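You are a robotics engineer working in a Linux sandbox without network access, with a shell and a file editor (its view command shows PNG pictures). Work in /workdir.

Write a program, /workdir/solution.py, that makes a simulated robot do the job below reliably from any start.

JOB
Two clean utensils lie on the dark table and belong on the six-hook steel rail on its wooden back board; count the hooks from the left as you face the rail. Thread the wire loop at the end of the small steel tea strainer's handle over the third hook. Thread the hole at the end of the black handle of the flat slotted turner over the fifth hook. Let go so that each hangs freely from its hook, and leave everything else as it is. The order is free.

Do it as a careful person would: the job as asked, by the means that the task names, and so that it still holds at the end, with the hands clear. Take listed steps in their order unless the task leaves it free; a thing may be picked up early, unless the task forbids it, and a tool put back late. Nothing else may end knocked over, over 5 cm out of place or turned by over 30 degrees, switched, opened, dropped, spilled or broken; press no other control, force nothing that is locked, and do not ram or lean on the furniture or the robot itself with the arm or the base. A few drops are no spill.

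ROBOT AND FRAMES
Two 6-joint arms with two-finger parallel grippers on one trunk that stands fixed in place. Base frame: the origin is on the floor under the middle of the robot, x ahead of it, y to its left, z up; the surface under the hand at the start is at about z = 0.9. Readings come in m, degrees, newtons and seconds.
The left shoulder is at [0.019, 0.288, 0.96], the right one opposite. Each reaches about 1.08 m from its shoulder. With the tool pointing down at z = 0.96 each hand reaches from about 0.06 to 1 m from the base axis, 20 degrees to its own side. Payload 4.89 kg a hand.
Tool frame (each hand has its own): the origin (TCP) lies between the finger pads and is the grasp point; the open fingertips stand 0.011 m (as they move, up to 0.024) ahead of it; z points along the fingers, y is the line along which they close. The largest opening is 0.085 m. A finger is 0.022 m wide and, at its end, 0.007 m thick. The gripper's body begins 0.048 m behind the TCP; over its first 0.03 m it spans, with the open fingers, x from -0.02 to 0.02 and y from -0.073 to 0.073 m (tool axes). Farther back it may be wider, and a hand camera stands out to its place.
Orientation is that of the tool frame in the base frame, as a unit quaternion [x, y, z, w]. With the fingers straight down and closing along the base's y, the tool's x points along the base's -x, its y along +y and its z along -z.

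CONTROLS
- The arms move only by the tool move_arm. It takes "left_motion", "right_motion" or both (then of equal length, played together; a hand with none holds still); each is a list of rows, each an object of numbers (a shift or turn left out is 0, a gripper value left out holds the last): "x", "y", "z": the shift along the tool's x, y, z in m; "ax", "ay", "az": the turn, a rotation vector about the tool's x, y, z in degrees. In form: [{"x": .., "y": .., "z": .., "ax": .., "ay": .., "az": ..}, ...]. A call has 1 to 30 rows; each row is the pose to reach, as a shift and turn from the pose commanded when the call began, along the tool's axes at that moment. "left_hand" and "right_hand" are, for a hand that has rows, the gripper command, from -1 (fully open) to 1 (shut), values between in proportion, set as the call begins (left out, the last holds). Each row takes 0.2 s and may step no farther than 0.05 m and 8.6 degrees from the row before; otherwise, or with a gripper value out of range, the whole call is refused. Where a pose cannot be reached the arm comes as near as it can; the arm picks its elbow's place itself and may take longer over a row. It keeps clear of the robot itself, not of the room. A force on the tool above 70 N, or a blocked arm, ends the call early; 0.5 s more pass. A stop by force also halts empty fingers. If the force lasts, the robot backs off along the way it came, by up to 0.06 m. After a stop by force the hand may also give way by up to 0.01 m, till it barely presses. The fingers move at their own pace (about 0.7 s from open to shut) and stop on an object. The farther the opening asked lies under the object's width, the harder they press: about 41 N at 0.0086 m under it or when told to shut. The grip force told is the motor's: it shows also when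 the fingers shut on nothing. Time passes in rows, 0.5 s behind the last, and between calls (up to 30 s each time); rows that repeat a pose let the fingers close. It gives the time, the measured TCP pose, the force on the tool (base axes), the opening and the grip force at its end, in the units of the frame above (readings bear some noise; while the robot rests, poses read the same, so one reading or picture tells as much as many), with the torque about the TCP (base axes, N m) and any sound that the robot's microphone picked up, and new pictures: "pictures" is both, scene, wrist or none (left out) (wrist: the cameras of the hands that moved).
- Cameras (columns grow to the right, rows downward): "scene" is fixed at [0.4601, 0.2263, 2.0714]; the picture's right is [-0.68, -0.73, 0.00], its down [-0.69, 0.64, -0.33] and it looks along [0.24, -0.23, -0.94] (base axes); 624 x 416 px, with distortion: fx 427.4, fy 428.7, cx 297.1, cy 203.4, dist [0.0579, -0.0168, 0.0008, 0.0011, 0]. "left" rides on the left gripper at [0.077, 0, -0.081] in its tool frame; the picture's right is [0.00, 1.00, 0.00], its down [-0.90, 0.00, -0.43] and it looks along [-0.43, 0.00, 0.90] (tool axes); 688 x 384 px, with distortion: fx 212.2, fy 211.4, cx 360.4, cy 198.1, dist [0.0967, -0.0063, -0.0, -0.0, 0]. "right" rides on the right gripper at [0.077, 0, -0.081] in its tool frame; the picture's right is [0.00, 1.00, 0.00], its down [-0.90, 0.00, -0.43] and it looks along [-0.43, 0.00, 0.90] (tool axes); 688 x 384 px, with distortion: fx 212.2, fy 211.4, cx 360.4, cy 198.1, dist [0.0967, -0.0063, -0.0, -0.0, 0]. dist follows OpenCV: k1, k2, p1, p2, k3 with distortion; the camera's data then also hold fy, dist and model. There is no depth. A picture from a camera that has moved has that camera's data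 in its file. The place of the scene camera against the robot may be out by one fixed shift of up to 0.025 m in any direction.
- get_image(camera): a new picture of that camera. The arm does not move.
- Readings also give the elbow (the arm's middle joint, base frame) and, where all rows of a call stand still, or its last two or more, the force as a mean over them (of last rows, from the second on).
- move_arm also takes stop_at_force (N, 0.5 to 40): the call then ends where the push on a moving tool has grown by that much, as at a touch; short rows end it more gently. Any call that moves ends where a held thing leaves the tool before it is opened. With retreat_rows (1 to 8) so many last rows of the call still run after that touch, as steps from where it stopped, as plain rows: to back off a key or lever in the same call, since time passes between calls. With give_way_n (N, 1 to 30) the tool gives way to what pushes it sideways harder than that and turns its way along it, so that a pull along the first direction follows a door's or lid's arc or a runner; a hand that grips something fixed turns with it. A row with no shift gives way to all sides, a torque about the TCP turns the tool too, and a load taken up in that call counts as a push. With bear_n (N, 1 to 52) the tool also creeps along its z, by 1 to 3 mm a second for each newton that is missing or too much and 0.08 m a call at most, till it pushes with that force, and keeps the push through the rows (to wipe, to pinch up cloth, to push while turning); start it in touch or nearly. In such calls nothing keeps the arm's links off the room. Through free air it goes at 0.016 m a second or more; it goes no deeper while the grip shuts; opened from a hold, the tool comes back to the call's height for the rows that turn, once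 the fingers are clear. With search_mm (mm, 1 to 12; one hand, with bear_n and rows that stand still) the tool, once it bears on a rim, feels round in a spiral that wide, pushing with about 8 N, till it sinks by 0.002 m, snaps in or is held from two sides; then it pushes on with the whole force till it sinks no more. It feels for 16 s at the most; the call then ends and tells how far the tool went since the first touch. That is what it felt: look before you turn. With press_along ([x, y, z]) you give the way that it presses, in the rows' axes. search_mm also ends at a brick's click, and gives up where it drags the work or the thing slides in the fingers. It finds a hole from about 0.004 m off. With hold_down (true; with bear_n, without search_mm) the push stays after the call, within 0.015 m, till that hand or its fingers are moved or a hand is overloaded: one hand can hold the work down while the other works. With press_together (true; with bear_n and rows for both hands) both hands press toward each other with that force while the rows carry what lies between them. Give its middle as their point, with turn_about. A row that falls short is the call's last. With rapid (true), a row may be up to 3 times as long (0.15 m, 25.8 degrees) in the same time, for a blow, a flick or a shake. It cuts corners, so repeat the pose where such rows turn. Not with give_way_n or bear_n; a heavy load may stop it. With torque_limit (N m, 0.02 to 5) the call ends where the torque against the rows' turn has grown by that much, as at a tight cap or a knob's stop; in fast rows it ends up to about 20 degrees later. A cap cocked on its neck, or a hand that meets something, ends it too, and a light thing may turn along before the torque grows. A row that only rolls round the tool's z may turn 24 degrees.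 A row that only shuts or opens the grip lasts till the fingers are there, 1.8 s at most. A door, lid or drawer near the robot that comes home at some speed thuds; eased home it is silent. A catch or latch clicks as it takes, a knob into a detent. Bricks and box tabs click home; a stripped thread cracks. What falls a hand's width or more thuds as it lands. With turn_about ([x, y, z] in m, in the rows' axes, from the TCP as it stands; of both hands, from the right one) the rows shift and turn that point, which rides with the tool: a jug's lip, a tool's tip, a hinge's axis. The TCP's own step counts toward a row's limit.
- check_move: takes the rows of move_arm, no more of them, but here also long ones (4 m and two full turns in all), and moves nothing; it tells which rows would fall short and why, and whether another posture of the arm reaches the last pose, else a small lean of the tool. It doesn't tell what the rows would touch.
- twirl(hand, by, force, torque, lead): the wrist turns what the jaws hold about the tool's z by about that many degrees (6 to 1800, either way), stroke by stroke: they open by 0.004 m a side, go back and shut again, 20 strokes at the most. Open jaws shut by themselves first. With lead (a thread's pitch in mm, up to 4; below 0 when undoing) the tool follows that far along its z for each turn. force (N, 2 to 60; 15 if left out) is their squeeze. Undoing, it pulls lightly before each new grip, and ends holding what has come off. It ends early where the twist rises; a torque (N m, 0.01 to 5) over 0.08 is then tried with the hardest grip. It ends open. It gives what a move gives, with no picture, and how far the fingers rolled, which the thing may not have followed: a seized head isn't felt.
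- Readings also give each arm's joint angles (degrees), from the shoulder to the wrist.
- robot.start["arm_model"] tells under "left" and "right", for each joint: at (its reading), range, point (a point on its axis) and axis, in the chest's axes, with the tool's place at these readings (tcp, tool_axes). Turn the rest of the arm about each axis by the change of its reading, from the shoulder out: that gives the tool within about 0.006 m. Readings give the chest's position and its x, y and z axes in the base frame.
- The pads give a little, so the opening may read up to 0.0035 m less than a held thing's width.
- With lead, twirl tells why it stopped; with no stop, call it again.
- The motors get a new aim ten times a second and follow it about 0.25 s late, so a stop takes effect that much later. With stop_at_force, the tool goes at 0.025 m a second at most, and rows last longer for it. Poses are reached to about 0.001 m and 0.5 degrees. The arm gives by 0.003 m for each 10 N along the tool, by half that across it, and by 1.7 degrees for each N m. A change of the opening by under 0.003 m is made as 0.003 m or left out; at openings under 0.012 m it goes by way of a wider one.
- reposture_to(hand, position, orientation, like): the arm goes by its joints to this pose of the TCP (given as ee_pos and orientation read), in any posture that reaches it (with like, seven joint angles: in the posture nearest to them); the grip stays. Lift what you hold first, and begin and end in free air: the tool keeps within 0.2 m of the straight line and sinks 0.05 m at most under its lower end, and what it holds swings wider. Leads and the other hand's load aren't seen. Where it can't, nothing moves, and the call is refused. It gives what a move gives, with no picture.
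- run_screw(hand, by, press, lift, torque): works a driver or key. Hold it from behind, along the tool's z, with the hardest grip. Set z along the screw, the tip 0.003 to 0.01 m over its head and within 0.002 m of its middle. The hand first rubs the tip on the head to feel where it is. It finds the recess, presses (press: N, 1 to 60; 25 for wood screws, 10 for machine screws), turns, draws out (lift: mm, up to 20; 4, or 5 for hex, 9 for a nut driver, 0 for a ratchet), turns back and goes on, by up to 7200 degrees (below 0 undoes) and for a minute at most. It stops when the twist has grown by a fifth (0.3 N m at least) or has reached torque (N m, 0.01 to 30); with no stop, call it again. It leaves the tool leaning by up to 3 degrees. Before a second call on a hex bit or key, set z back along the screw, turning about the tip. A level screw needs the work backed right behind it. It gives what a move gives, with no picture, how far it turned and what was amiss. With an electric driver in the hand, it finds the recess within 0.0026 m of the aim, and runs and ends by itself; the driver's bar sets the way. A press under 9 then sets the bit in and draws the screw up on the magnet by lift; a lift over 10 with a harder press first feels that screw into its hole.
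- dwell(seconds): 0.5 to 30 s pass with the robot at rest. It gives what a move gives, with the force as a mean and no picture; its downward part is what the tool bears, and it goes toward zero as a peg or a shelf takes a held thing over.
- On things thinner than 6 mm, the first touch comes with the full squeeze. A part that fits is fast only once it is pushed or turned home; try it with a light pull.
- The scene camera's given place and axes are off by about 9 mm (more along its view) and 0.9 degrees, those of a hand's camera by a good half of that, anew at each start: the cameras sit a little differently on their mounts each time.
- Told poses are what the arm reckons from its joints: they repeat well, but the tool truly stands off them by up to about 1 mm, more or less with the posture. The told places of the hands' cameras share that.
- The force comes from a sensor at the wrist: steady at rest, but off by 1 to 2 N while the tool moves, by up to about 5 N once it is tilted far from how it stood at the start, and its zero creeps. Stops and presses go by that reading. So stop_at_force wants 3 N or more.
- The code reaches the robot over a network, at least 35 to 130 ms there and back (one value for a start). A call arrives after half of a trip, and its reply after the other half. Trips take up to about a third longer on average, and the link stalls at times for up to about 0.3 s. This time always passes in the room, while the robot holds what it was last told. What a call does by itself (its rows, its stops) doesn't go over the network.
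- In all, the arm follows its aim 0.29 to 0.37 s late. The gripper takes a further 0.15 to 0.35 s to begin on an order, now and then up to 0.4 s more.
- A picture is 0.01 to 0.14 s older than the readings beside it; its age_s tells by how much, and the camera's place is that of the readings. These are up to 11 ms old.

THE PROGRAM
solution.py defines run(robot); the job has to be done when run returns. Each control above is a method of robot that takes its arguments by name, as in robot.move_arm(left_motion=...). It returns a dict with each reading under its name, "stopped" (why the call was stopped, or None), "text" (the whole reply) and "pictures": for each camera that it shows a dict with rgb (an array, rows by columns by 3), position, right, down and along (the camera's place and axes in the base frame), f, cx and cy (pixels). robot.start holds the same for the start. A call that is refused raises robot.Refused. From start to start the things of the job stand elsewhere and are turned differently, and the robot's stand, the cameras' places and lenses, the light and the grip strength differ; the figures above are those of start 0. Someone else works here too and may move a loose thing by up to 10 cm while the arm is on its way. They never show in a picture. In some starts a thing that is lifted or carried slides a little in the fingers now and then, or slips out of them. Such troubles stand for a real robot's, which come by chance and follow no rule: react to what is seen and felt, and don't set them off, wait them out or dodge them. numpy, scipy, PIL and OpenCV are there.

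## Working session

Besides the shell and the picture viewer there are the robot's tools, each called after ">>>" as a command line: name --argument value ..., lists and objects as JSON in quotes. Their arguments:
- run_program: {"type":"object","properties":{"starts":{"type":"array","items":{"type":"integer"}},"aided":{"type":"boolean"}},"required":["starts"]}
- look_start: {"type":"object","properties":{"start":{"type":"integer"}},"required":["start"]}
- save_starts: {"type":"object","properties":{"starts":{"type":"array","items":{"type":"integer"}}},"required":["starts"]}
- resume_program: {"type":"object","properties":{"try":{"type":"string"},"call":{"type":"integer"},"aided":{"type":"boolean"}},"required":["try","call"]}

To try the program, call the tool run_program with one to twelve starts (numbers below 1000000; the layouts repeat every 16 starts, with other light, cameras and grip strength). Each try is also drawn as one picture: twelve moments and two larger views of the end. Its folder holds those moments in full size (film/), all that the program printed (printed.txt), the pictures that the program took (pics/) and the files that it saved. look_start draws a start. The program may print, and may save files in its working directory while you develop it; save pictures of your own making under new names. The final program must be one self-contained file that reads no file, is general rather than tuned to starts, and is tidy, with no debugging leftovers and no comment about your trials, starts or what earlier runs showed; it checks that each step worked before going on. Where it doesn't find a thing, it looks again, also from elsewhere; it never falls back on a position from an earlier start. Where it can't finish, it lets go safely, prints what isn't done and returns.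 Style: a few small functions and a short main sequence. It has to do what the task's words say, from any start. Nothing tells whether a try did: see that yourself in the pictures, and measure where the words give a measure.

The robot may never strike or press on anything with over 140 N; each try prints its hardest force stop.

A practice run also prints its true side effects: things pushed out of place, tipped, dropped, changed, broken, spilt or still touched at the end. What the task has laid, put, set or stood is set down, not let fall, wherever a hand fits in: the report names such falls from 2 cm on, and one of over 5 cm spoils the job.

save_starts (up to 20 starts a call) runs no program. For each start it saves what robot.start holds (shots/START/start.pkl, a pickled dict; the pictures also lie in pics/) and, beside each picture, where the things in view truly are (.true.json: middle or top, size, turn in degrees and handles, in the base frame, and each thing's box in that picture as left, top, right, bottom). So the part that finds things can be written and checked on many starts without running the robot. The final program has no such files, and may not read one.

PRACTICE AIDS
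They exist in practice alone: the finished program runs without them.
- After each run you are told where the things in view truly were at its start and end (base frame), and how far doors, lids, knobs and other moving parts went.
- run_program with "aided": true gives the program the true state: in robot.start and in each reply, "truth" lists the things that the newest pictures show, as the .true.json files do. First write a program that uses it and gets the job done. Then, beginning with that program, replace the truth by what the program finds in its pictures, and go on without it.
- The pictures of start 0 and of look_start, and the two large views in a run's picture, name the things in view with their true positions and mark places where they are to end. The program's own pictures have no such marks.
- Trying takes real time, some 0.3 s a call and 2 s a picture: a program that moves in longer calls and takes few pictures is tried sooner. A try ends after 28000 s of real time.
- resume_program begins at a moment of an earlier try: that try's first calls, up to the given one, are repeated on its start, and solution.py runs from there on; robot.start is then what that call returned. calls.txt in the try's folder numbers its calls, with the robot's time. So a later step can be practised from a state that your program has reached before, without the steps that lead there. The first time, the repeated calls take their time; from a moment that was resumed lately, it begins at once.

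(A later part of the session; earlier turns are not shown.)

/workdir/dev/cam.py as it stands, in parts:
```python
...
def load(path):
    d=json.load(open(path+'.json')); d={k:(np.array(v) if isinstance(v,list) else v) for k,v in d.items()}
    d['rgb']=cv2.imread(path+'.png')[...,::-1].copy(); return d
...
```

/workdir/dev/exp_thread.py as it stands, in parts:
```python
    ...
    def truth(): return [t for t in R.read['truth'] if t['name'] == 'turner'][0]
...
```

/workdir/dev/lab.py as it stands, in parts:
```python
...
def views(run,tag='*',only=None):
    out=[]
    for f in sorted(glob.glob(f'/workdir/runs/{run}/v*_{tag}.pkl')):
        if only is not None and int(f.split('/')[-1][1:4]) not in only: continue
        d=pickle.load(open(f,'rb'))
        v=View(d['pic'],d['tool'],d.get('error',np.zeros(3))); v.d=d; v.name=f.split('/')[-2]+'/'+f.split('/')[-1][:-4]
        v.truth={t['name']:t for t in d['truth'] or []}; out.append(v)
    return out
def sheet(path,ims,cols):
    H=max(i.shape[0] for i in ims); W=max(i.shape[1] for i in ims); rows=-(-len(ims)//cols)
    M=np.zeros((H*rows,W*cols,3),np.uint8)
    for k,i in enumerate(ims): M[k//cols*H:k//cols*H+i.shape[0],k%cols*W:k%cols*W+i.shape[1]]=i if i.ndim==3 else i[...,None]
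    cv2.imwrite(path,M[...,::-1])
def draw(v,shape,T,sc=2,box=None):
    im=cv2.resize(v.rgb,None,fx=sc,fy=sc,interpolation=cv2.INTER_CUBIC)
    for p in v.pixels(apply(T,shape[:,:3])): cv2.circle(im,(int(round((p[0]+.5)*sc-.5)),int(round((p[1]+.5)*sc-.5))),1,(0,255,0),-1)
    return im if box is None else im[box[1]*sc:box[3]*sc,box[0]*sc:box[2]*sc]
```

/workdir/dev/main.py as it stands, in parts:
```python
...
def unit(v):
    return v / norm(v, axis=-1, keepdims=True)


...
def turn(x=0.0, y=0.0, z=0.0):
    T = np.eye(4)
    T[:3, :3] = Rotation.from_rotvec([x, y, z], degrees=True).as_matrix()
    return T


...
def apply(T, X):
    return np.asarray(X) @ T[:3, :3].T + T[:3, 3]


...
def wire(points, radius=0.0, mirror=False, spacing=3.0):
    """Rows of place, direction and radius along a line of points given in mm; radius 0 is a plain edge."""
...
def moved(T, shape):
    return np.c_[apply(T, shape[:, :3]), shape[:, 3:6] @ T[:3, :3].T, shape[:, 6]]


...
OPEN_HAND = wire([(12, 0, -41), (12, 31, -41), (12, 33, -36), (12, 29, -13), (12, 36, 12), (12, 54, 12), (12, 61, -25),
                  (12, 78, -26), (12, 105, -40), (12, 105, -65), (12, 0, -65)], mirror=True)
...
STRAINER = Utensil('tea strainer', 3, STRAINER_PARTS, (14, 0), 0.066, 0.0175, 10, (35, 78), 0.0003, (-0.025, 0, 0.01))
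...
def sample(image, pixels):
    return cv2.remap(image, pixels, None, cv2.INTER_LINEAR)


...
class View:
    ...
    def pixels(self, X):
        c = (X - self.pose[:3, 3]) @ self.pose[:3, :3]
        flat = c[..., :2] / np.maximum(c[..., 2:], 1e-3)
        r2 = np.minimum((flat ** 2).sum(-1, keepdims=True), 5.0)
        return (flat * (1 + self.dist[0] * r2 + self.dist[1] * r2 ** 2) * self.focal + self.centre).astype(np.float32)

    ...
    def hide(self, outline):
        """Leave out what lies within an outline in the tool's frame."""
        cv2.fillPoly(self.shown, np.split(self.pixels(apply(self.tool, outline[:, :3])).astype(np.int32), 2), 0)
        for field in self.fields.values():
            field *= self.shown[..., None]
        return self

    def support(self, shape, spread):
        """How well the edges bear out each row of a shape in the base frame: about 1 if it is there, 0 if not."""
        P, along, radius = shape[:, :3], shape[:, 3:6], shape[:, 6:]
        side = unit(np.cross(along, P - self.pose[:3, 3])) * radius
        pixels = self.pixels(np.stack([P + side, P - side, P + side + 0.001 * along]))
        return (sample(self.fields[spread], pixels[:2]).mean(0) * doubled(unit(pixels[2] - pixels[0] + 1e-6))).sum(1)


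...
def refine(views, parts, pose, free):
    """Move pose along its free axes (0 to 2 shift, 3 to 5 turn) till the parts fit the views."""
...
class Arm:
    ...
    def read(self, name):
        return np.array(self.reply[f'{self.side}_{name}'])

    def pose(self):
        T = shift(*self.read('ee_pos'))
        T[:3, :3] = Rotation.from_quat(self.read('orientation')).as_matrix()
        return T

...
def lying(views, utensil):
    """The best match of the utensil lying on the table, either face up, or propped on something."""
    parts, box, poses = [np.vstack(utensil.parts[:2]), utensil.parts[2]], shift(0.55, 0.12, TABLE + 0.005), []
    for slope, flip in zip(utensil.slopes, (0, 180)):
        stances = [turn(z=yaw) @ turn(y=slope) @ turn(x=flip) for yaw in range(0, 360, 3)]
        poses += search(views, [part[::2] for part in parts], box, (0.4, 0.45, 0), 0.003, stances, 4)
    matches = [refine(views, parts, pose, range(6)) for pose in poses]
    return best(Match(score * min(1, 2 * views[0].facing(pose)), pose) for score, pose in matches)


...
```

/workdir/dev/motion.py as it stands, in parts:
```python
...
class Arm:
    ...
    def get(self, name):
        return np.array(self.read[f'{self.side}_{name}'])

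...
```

```bash
cd /workdir; sed -n 322,385p dev/main.py; cat runs/022_start7/notes.txt | cut -c1-220 | grep -v trace
```

```text
        wrist = apply(T, [0, 0, -0.242])[:2] - self.base
        azimuth = heading_of(wrist) + np.sign(self.base[1]) * np.degrees(np.arcsin(min(1, 0.1333 / norm(wrist))))
        fifth_axis = np.cross(T[:3, 2], turn(z=azimuth)[:3, 1])
        return heading_of(fifth_axis @ T[:3, :2]) % 360

    def within_roll(self, T):
        """T, turned a little about the vertical if the last joint would be at its stop or just past it."""
        roll, now = self.roll(T), self.roll(self.aim)
        if abs(roll - now) > 340:
            roll -= np.copysign(360, roll - now)
        return placed(turn(z=np.clip(roll, 10, 350) - roll) @ T, T[:3, 3])

    def path(self, goal, step):
        """Poses along the straight line to goal, turning the way round that the last joint allows."""
        swing = (heading_of(goal[:3, 1]) - heading_of(self.aim[:3, 1]) + 180) % 360 - 180
        tilt, way = between(turn(z=swing) @ self.aim, goal)[1], goal[:3, 3] - self.aim[:3, 3]
        routes = []
        for angle in (swing, swing - np.copysign(360, swing)):
            count = int(np.ceil(max(norm(way) / step, (abs(angle) + norm(tilt)) / 6, 1)))
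            routes.append([placed(turn(z=t * angle) @ self.aim @ turn(*t * tilt), self.aim[:3, 3] + t * way)
                           for t in np.linspace(0, 1, count + 1)])
        return min(routes, key=lambda route: np.abs(np.diff([self.roll(T) for T in route])).max() > 180)[1:]

    def move(self, goal, grip=None, step=0.025, rest=0, **options):
        """Move to goal with the opening grip, and rest there for some rows. False if stopped or fallen short."""
        poses = self.path(goal, step) + [goal] * rest
        if grip is not None:
            options[f'{self.side}_hand'] = 1 - 2 * grip / OPEN
        for first in range(0, len(poses), 30):
            part = poses[first:first + 30]
            rows = [dict(zip(('x', 'y', 'z', 'ax', 'ay', 'az'), np.hstack(between(self.aim, T)).tolist())) for T in part]
            self.reply = self.robot.move_arm(**{f'{self.side}_motion': rows}, **options)
            arrived = not self.reply['stopped'] and close(part[-1], self.pose(), 0.012, 3)
            if not arrived and 'as was asked' not in str(self.reply['stopped']): halt(self, part[-1])  #DBG
            self.aim = part[-1] if arrived else self.pose()
            if self.load and self.read('grip_width') < 0.004:
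                self.load = None
                raise Slip('it slipped out of the fingers')
            if not arrived:
                return False
        return True

    def go(self, goal, **options):
        """Move through what should be free air."""
        if not self.move(goal, **options):
            raise Setback(self.reply['stopped'] or 'the arm fell short')

    def release(self):
        self.load = None
        self.move(self.aim, grip=0.04, rest=5)

    def look(self, goal, **options):
        self.go(goal, rest=2, **options)
        self.aim = self.pose()
        picture = self.robot.get_image(camera=self.side)['pictures'][self.side]
        log(self, picture)  #DBG
        return View(picture, self.aim, self.camera_error)


# ------------------------------------------------------------------ finding things

def calibrate(arm):
    """Find the error in the camera's told place from where the open finger pads appear."""
    for lean in (-30, 0, -60):
pads [0.6 1.2 3.3] 1.07
rail [-1.3 -1.5 -0.5 0. 0. -0.3] 0.66 [30 49 18 74 79 81 67 -2]
hook [-0.5 2.8 1.1] 0.96
hangs [19.4 5.3 5.2 -0.1 -7.4 -2.5] 0.04
hangs [ 48.3 -2.9 10.4 -21.9 8.6 -1.4] -0.01
hangs [41.8 4.5 9.1 -2.4 4. 2.9] 0.02
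spot [ 0.8 -0.7 1.1 2.7 0.7 1.1] 0.91
spot [-0.1 2.1 -0.7 0.9 0.6 1. ] 0.98
touch 4.26 24.4 [-0.2 0.3 1.5]
width 17.6 [-0.4 0.7 2.2]
eye [-1.6 2.2 1.8] 1.0 slid [-1.9 1. 0.8 -4. ]
eye [-26.9 4.3 -6.3] 0.51 slid [-27.5 1.1 -8.4 -9.9]
spot [-0.2 -2.2 1.2 1.6 0.2 -0.2] 0.81
spot [ 0.6 2.4 -0.6 0.6 0.8 0.2] 0.99
touch 4.36 24.5 [ 0. -0.6 0.8]
width 17.9 [0.1 1. 1.9]
eye [-0.4 2.2 1.6] 0.97 slid [-1.3 1. 0.6 -4. ]
eye [-38.5 4.7 -11.5] 0.6 slid [-38.6 0.5 -13.4 7.7]
spot [ 0.1 -2.5 0.9 1.6 -0.3 0.2] 0.8
spot [ 0.3 2.3 -0.3 -0. 0.6 0.6] 1.0
touch 3.99 24.3 [ 0.1 0. -0.1]
width 0.0 [0.2 0.8 0.6]
spot [ -0.1 -2.5 1.4 177.9 -0.8 -0.7] 1.08
spot [-0.2 1.8 -0.1 -0.1 0.4 -0.2] 1.03
touch 3.81 24.2 [-0.3 0.3 0.6]
width 17.6 [-0.7 0.4 1.7]
eye [-0.3 1.3 1.5] 0.99 slid [-0.5 0.9 -0.7 -1.7]
eye [-0.4 3.6 -2.1] 0.51 slid [-0.4 0.8 -3.5 4.4]
spot [ -0. -2.9 1.7 178.2 -1. -0.5] 1.08
spot [ -0.1 1.9 0.9 -179. 0.1 -0.2] 1.02
touch 3.45 24.3 [-0.4 0.2 0.1]
width 17.9 [-1.5 -0.1 2. ]
eye [0.2 1.9 1.2] 0.95 slid [-0. 1. -3.1 1.8]
eye [-0.3 1.7 -0.3] 0.6 slid [-0.9 1.1 -3.5 2.4]
eye [ 1.5 3.6 -2.4] 0.73 slid [ 1. 1.3 -5.6 9. ]
eye [ 1.1 4.3 -2.8] 0.58 slid [ 0.2 -0.2 -1.6 4.5]
not threaded 9 steps, entry maxF [5.8 0.8 3.2]; maxF [5.8 0.8 3.2] give [ 0.1 -0.1 0.1]
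eye [-1.3 1.7 2.9] 0.96 slid [-1.7 0.8 0. -4.6]
eye [-3. 0.4 6.8] 0.66 slid [ -3.7 0.9 3.6 -13.9]
eye [ 0.7 2.8 -0.8] 0.89 slid [ 0.3 1.3 -3.9 9.5]
eye [-0.4 3.7 0.7] 0.75 slid [ -1.4 -0.2 1.4 -10.1]
threaded 24 steps, entry maxF [2.1 0.5 2. ]; maxF [2.2 0.8 2.6] give [ 1.7 0.2 -2.1] pull [-1.4 0.4 -1.4]
hangs [ 0.1 0.9 10.4 -2.1 0.7 0.2] 1.11
hook [1.6 3. 0.1] 0.91
hangs [ -6.1 -17.8 -2.6 179.2 0.5 0.4] 0.03
hangs [ -1.9 -5.6 9.3 -178.6 -3.7 -2.1] 0.02
hangs [ 22.1 6. 11.6 -43.3 1.3 5.1] -0.02
spot [-0.1 -1. 3.6 1. -1.6 0.2] 0.38
spot [-1. 1.1 -0.8 -2.1 -1.8 -0. ] 0.58
spot [ 0. 1.1 2.4 0.2 -1.3 0.1] 1.07
touch 13.54 25.8 [0.1 0.6 1.5]
width 8.7 [-0.2 1.1 0.8]
eye [-0.3 3.8 4.5] 1.29 slid [-1. 1.5 1. -2.3]
eye [-0.4 2.8 4.8] 1.26 slid [-0.8 1.8 0.8 -2.9]
eye [-0.5 3.3 4.9] 1.23 slid [-0.4 1.4 0.5 -2.9]
eye [-0.7 2.7 4.5] 1.23 slid [-0.1 0. 0.3 -0.7]
threaded 24 steps, entry maxF [0.6 0.9 1.7]; maxF [2.2 0.9 1.7] give [-0.1 -0.1 0.4] pull [-0.9 -0.8 -1.1]
hangs [ 2.9 2.5 7.9 -1.1 -2.2 0.5] 1.01
```

```bash
cd /workdir; cat runs/022_start11/notes.txt | cut -c1-200 | head -30; head -60 runs/022_start11/calls.txt | cut -c1-160; ls runs/022_start11 | head -50
```

```text
pads [-0.5 -1.5 -0.5] 1.24
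rail [ 0.3 -1.7 3.9 0. 0. 0.4] 0.65 [17 52 17 62 63 76 82 -1]
hook [-0.6 0.2 0. ] 0.97
hangs [-0.7 11.5 -9.1 20.6 1.1 -0. ] 0.05
hangs [-2.9 11.5 -6.7 -1.3 -0.2 5.9] 0.03
hangs [21.5 4.5 7.9 0.7 -6. 5.2] 0.04
spot [ -0.1 -3.5 3.2 176.6 0. 1.4] 1.01
spot [-0.9 -1.2 -1.9 0.3 1.4 0.1] 0.98
touch 17.6 37.4 [-0.4 0. -0.8]
width 0.0 [-0.3 0.1 -0.9]
spot [-142.2 447.6 -32.5 84.6 148.7 -2.4] 0.26
spot [ 7.7 -2. 0.6 3.7 -2.8 -3.2] 0.32
spot [-94.6 324.7 -34.5 -15.9 4.9 109.7] 0.38
spot [ 4.2 -1.8 -1.9 -169.1 -15.1 -12.4] 0.42
spot [-89.7 335. -25.6 -13.5 7.5 103.6] 0.46
spot [ -76.4 266.5 -35.2 -124.5 81.8 -27.2] 0.36
spot [ -87.7 301.4 -15.6 -105.1 -145.6 4.9] 0.43
spot [-108.1 358.9 -23.3 -134.7 109.7 -10.1] 0.24
spot [ 1.7 -1.6 -8.6 2.7 0.5 -2.6] 0.32
spot [252.8 275.3 37.7 -15.4 3.8 72.5] 0.39
spot [ 4.8 -5.2 -5.5 9.5 -2.4 4.2] 0.41
spot [-91.3 334.8 -24.1 -13.1 9.4 102.7] 0.46
spot [-101.6 326.2 -50.7 -29. -8.6 113.2] 0.33
spot [-86.3 297.1 -15. 106.4 143.9 -7.7] 0.42
spot [-144.3 445.6 -30.8 80.2 151.6 5.5] 0.23
spot [ 4.3 -3. 3.1 6.4 -3.2 -3.3] 0.33
spot [-95.1 327.8 -39.4 -15.1 4.6 110.5] 0.38
spot [ 4.8 -4.9 -5. -172.7 -9.9 -8.3] 0.4
spot [-88.1 335.4 -27.4 -14.6 8.2 102.4] 0.46
spot [-96.9 313.7 -41.2 81.8 126.6 42.1] 0.38
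1 3.3 s move_arm
2 5.7 s move_arm
3 5.7 s get_image
4 8.7 s move_arm
5 8.8 s get_image
6 11.4 s move_arm
7 11.4 s get_image
8 13.8 s move_arm
9 13.9 s get_image
10 20.1 s move_arm
11 26.6 s move_arm
12 29.7 s move_arm
13 32.0 s move_arm
14 32.1 s get_image
15 34.0 s move_arm
16 34.1 s get_image
17 36.5 s move_arm
18 39.2 s move_arm
19 41.9 s move_arm
20 43.9 s move_arm
21 43.9 s get_image
22 45.8 s move_arm
23 45.9 s get_image
24 48.2 s move_arm
25 48.2 s get_image
26 49.9 s move_arm
27 52.0 s move_arm
28 54.1 s move_arm
29 57.1 s move_arm
30 63.2 s move_arm
31 64.7 s move_arm
32 64.7 s get_image
33 66.5 s move_arm
34 66.6 s get_image
35 74.3 s move_arm
36 76.2 s move_arm
37 76.2 s get_image
38 78.0 s move_arm
39 78.1 s get_image
40 82.8 s move_arm
41 85.1 s move_arm
42 87.0 s move_arm
43 89.1 s move_arm
44 91.6 s move_arm
45 94.1 s move_arm
46 99.0 s move_arm
47 100.5 s move_arm
48 100.6 s get_image
49 102.4 s move_arm
50 102.4 s get_image
51 107.1 s move_arm
52 108.6 s move_arm
53 108.7 s get_image
54 110.5 s move_arm
55 110.5 s get_image
56 115.7 s move_arm
57 117.2 s move_arm
58 117.3 s get_image
59 119.1 s move_arm
60 119.2 s get_image
calls.txt
film
film.png
notes.txt
pics
printed.txt
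replies.pkl
solution.py
v001_calibrate.pkl
v002_find_rail.pkl
v003_find_rail.pkl
v004_find_rail.pkl
v005_study.pkl
v006_study.pkl
v007_hangs.pkl
v008_hangs.pkl
v009_hangs.pkl
v010_spot.pkl
v011_spot.pkl
v012_spot.pkl
v013_spot.pkl
v014_spot.pkl
v015_spot.pkl
v016_spot.pkl
v017_spot.pkl
v018_spot.pkl
v019_spot.pkl
v020_spot.pkl
v021_spot.pkl
v022_spot.pkl
v023_spot.pkl
v024_spot.pkl
v025_spot.pkl
v026_spot.pkl
v027_spot.pkl
v028_spot.pkl
v029_spot.pkl
v030_spot.pkl
v031_spot.pkl
v032_spot.pkl
v033_spot.pkl
v034_spot.pkl
v035_spot.pkl
v036_spot.pkl
v037_spot.pkl
v038_spot.pkl
v039_spot.pkl
v040_spot.pkl
v041_spot.pkl
v042_spot.pkl
```

```bash
cd /workdir/dev; cat > t16.py <<'E'
from lab import *
# rectify the pictures onto the meridian plane of the bowl (x-z plane of the utensil)
ims=[]
for run,ns in (('022_start1',(16,17,18,19,20,21,22,23,24,25)),('022_start11',(14,15,16,17,18,19,20,21,22,23))):
    V=views(run,only=ns); T=np.load(f'side_{run}.npy')
    V.sort(key=lambda v:-abs(T[:3,1]@unit(apply(T,[-0.131,0,0])-v.pose[:3,3])))
    for v in V[:3]:
        xs=np.arange(-0.19,0.02,0.0004); zs=np.arange(0.02,-0.06,-0.0004)
        X=np.stack(np.broadcast_arrays(xs,0,zs[:,None]),-1)
        im=sample(v.rgb,v.pixels(apply(T,X)))
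        for x in np.arange(-0.1713,-0.09,0.01):
            for z in np.arange(0,-0.041,-0.01): cv2.circle(im,(int((x+0.19)/0.0004),int((0.02-z)/0.0004)),1,(255,0,0),-1)
        ims.append(im); print(v.name,abs(T[:3,1]@unit(apply(T,[-0.131,0,0])-v.pose[:3,3])))
sheet('/workdir/view/a.png',ims,2)
E
python3 t16.py
```

```text
022_start1/v018_spot 0.9432097692557334
022_start1/v016_spot 0.9420513886031642
022_start1/v020_spot 0.9349008961153157
022_start11/v019_spot 0.9870633213058568
022_start11/v018_spot 0.9720907542800796
022_start11/v014_spot 0.9439198182393984
```

View /workdir/view/a.png

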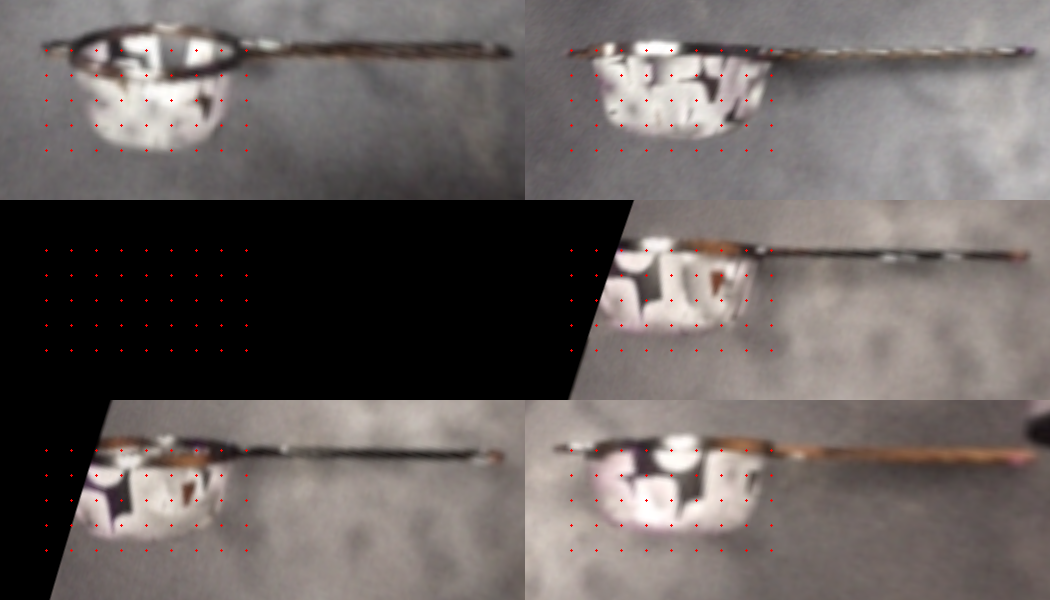

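```bash
cd /workdir/dev; cp main.py main_v022.py; cat > t17.py <<'E'
from lab import *
SIDE=(wire([(9,0,0),(-3,0,0)],1.6),wire([(-3,0,0),(-97,0,0)],1.6),
      wire([(-99,4,0),(-103,20,0),(-108,28,0),(-118,33,0),(-130,34,0),(-142,33,0),(-152,28,0),(-157,20,0),(-161,4,0)],spacing=2))
U=STRAINER._replace(parts=SIDE,slopes=(11,11))
for run,n0,n1 in (('022_start1',16,26),('022_start11',14,24),('022_start7',10,14),('022_start8',10,14)):
    V=[v.hide(OPEN_HAND) for v in views(run,only=range(n0,n1))]
    for a,b in zip(V[::2],V[1::2]):
        m=lying([a,b],U); t=a.truth.get('tea strainer')
        print(a.name,round(m.score,2),m.pose[:3,3]*1000,Rotation.from_matrix(m.pose[:3,:3]).as_euler('ZYX',degrees=True),t and (np.array(t['centre'])*1000,t['tilt']))
    try: T=np.load(f'side_{run}.npy'); print('true',T[:3,3]*1000,Rotation.from_matrix((T@turn(x=-90))[:3,:3]).as_euler('ZYX',degrees=True))
    except Exception: pass
for run in ('022_start6','022_start9','022_start10','022_start12'):
    V=[v.hide(OPEN_HAND) for v in views(run,'spot')][-4:]
    for a,b in zip(V[::2],V[1::2]):
        m=lying([a,b],U); print(a.name,'no strainer',round(m.score,2),m.pose[:3,3]*1000)
E
time python3 t17.py
```

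```text
022_start1/v016_spot 0.63 [382.5 281.4 903.5] [132.9   6.6 179.9] (array([326., -28., 924.]), 77)
022_start1/v018_spot 0.78 [312.2  47.5 898. ] [ 100.9   16.8 -179. ] (array([326., -28., 924.]), 77)
022_start1/v020_spot 0.52 [698.  450.9 903.7] [  66.7    7.6 -174.8] (array([326., -28., 924.]), 77)
022_start1/v022_spot 0.45 [514.4 187.8 887.8] [ -47.3   16.6 -169.7] (array([326., -28., 924.]), 77)
022_start1/v024_spot 0.64 [458.  139.9 890. ] [-49.4  14.1   1.4] (array([326., -28., 924.]), 77)
true [315.4  48.9 910. ] [  97.8   12.8 -164.2]
022_start11/v014_spot 0.6 [543.   -9.7 901.6] [-16.   12.    7.5] (array([459.,  17., 924.]), 77)
022_start11/v016_spot 0.7 [543.3  -4.5 913.5] [-15.4  13.1  -3.6] (array([459.,  17., 924.]), 77)
022_start11/v018_spot 0.69 [540.5 295.3 893.3] [  97.5    8.2 -169.7] (array([459.,  17., 924.]), 77)
022_start11/v020_spot 0.6 [514.2 138.5 883.1] [-88.2  13.3   1.8] (array([459.,  17., 924.]), 77)
022_start11/v022_spot 0.78 [550.3 336.5 882.9] [84.5 13.5  4.5] (array([459.,  17., 924.]), 77)
true [541.   -8.8 908.8] [-15.6   9.8 -11.9]
022_start7/v010_spot 0.93 [433.2  31.7 904.8] [-98.2  18.3  -6. ] (array([444., 114., 924.]), 0)
022_start7/v012_spot 0.87 [419.4  34.3 896.8] [-104.2   24.5    1. ] (array([444., 114., 924.]), 0)
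022_start8/v010_spot 0.86 [388.6  88.8 900.9] [-109.9   15.9   -2.4] (array([411., 165., 924.]), 0)
022_start8/v012_spot 0.82 [370.6  94.5 892.1] [-116.4   25.4   -1.6] (array([411., 165., 924.]), 0)
022_start6/v046_spot no strainer 0.65 [524.6  66.6 897.3]
022_start6/v048_spot no strainer 0.54 [429.6 232.9 889.2]
022_start9/v048_spot no strainer 0.73 [493.4 184.2 903.5]
022_start9/v050_spot no strainer 0.56 [376.5 279.6 887.4]
022_start10/v037_spot no strainer 0.67 [518.2  22.5 883.4]
022_start10/v039_spot no strainer 0.55 [527.1  31.3 884. ]
022_start12/v036_spot no strainer 0.79 [552.7 254.  884.1]
022_start12/v038_spot no strainer 0.53 [523.7  59.7 892.6]
real	0m57.309s
user	0m55.633s
sys	0m1.561s
```

```bash
cd /workdir/dev; sed -i 's/parts, box, poses = \[np.vstack(utensil.parts\[:2\]), utensil.parts\[2\]\], shift/parts, box, poses = [np.vstack(utensil.parts[:2]), *utensil.parts[2:]], shift/' main.py
python3 - <<'E'
s=open('t17.py').read()
a=s.index('SIDE='); b=s.index('U=STRAINER')
s=s[:a]+'''SIDE=(wire([(9,0,0),(-3,0,0)],1.6),wire([(-3,0,0),(-97,0,0)],1.6),
      wire([(-99,4,0),(-103,20,0),(-108,28,0),(-118,33,0),(-130,34,0),(-142,33,0)],spacing=2),wire([(-146,31.5,0),(-152,28,0),(-157,20,0),(-161,4,0)],spacing=2))
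'''+s[b:]
open('t17.py','w').write(s)
E
time python3 t17.py
```

```text
022_start1/v016_spot 0.54 [317.6  45.5 909.7] [  96.7   12.1 -178.4] (array([326., -28., 924.]), 77)
022_start1/v018_spot 0.69 [311.9  47.7 901.3] [ 101.1   15.6 -176.9] (array([326., -28., 924.]), 77)
022_start1/v020_spot 0.39 [699.  453.4 901.9] [  66.7    7.2 -175.1] (array([326., -28., 924.]), 77)
022_start1/v022_spot 0.36 [ 752.9 -219.6  889.8] [-81.   13.   -3.2] (array([326., -28., 924.]), 77)
022_start1/v024_spot 0.51 [314.6  31.7 891. ] [  99.6   18.2 -178.4] (array([326., -28., 924.]), 77)
true [315.4  48.9 910. ] [  97.8   12.8 -164.2]
022_start11/v014_spot 0.48 [541.2  -9.6 908.8] [-16.5   5.3   9.7] (array([459.,  17., 924.]), 77)
022_start11/v016_spot 0.61 [542.3  -4.9 916.1] [-15.6  12.1  -1.8] (array([459.,  17., 924.]), 77)
022_start11/v018_spot 0.54 [539.9 296.8 896.1] [  98.     6.3 -167.3] (array([459.,  17., 924.]), 77)
022_start11/v020_spot 0.43 [853.8 375.1 913.6] [ 11.4   7.6 178.6] (array([459.,  17., 924.]), 77)
022_start11/v022_spot 0.48 [530.6 312.  913.9] [ 85.   18.4 178.8] (array([459.,  17., 924.]), 77)
true [541.   -8.8 908.8] [-15.6   9.8 -11.9]
022_start7/v010_spot 0.82 [416.2  36.  904.7] [-105.7   13.4 -179.5] (array([444., 114., 924.]), 0)
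022_start7/v012_spot 0.79 [420.4  38.  899.2] [-104.8   16.1 -176.6] (array([444., 114., 924.]), 0)
022_start8/v010_spot 0.82 [388.3  88.1 904.6] [-109.4   15.9   -3.1] (array([411., 165., 924.]), 0)
022_start8/v012_spot 0.72 [371.9  96.8 897.6] [-116.5   17.  -177.5] (array([411., 165., 924.]), 0)
022_start6/v046_spot no strainer 0.38 [ 405.3 -323.2  883.1]
022_start6/v048_spot no strainer 0.44 [504.4  79.7 895.2]
022_start9/v048_spot no strainer 0.51 [507.  186.8 892.7]
022_start9/v050_spot no strainer 0.46 [556.   92.6 893.2]
022_start10/v037_spot no strainer 0.61 [502.9 281.6 900.6]
022_start10/v039_spot no strainer 0.41 [487.  287.4 898.6]
022_start12/v036_spot no strainer 0.47 [544.8 218.3 893.9]
022_start12/v038_spot no strainer 0.42 [524.5 316.4 896.7]
real	0m57.791s
user	0m56.607s
sys	0m1.530s
```

```bash
cd /workdir/dev; cat > t18.py <<'E'
from lab import *
def mk(r,c):
    return (wire([(9,0,0),(-97,0,0)],r),
      wire([(c+31,4,0),(c+27,20,0),(c+22,28,0)],spacing=2),wire([(c+22,28,0),(c+12,33,0),(c,34,0),(c-12,33,0),(c-22,28,0)],spacing=2),wire([(c-22,28,0),(c-27,20,0),(c-31,4,0)],spacing=2),wire([(-99,-3,0),(-160,-3,0)]),wire([(-163,0,0),(-174,0,0)],1.5,spacing=1))
np.set_printoptions(precision=2)
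ims=[]
for run,ns in (('022_start1',(16,18,24)),('022_start11',(14,16,22))):
    T=np.load(f'side_{run}.npy')@turn(x=-90)
    for n in ns:
        V=[v.hide(OPEN_HAND) for v in views(run,only=(n,n+1))]
        for r,c in ((1.6,-130),(2.2,-130),(2.2,-133),(2.8,-133)):
            P=mk(r,c); m=refine(V,[P[0],np.vstack(P[1:4])],T,range(6))
            print(run,n,r,c,np.array([np.mean([v.support(moved(m.pose,p),0.6) for v in V]) for p in P]))
        for v in V:
            p=v.pixels(apply(T,[[-0.08,0,0]]))[0].astype(int); p=np.clip(p,60,(628,324))
            ims.append(draw(v,np.vstack(P[:4])[::2],m.pose,3,(p[0]-60,p[1]-60,p[0]+60,p[1]+60)))
sheet('/workdir/view/a.png',ims,4)
E
python3 t18.py
```

```text
022_start1 16 1.6 -130 [0.62 0.32 0.85 0.61 0.08 0.26]
022_start1 16 2.2 -130 [0.59 0.31 0.84 0.66 0.21 0.09]
022_start1 16 2.2 -133 [0.6  0.32 0.84 0.66 0.21 0.2 ]
022_start1 16 2.8 -133 [0.63 0.31 0.84 0.64 0.11 0.29]
022_start1 18 1.6 -130 [ 0.77  0.38  1.09  0.83 -0.06  0.03]
022_start1 18 2.2 -130 [ 0.77  0.33  1.11  0.76 -0.16  0.03]
022_start1 18 2.2 -133 [ 0.77  0.35  1.11  0.76 -0.16  0.2 ]
022_start1 18 2.8 -133 [ 0.87  0.32  1.13  0.61 -0.16  0.16]
022_start1 24 1.6 -130 [0.82 0.05 0.94 0.62 0.38 0.05]
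022_start1 24 2.2 -130 [0.79 0.07 0.93 0.6  0.41 0.02]
022_start1 24 2.2 -133 [0.8  0.06 0.94 0.56 0.37 0.04]
022_start1 24 2.8 -133 [0.71 0.11 0.93 0.53 0.37 0.05]
022_start11 14 1.6 -130 [ 0.58  0.84  0.73  0.36 -0.17  0.05]
022_start11 14 2.2 -130 [ 0.59  0.85  0.72  0.35 -0.16  0.04]
022_start11 14 2.2 -133 [ 0.58  0.85  0.74  0.37 -0.18  0.05]
022_start11 14 2.8 -133 [ 0.59  0.85  0.75  0.36 -0.18  0.02]
022_start11 16 1.6 -130 [ 0.72  0.88  1.13  0.26 -0.03  0.52]
022_start11 16 2.2 -130 [ 0.74  0.82  1.18  0.21 -0.03  0.59]
022_start11 16 2.2 -133 [ 0.75  0.78  1.17  0.25 -0.1   0.72]
022_start11 16 2.8 -133 [ 0.78  0.78  1.16  0.15 -0.03  0.65]
022_start11 22 1.6 -130 [ 0.85  0.74  0.34  0.21 -0.33  0.1 ]
022_start11 22 2.2 -130 [ 0.77  0.74  0.4   0.25 -0.32  0.14]
022_start11 22 2.2 -133 [ 0.47  0.23  0.9   0.83 -0.13 -0.36]
022_start11 22 2.8 -133 [ 0.5   0.25  0.9   0.86 -0.13 -0.38]
```

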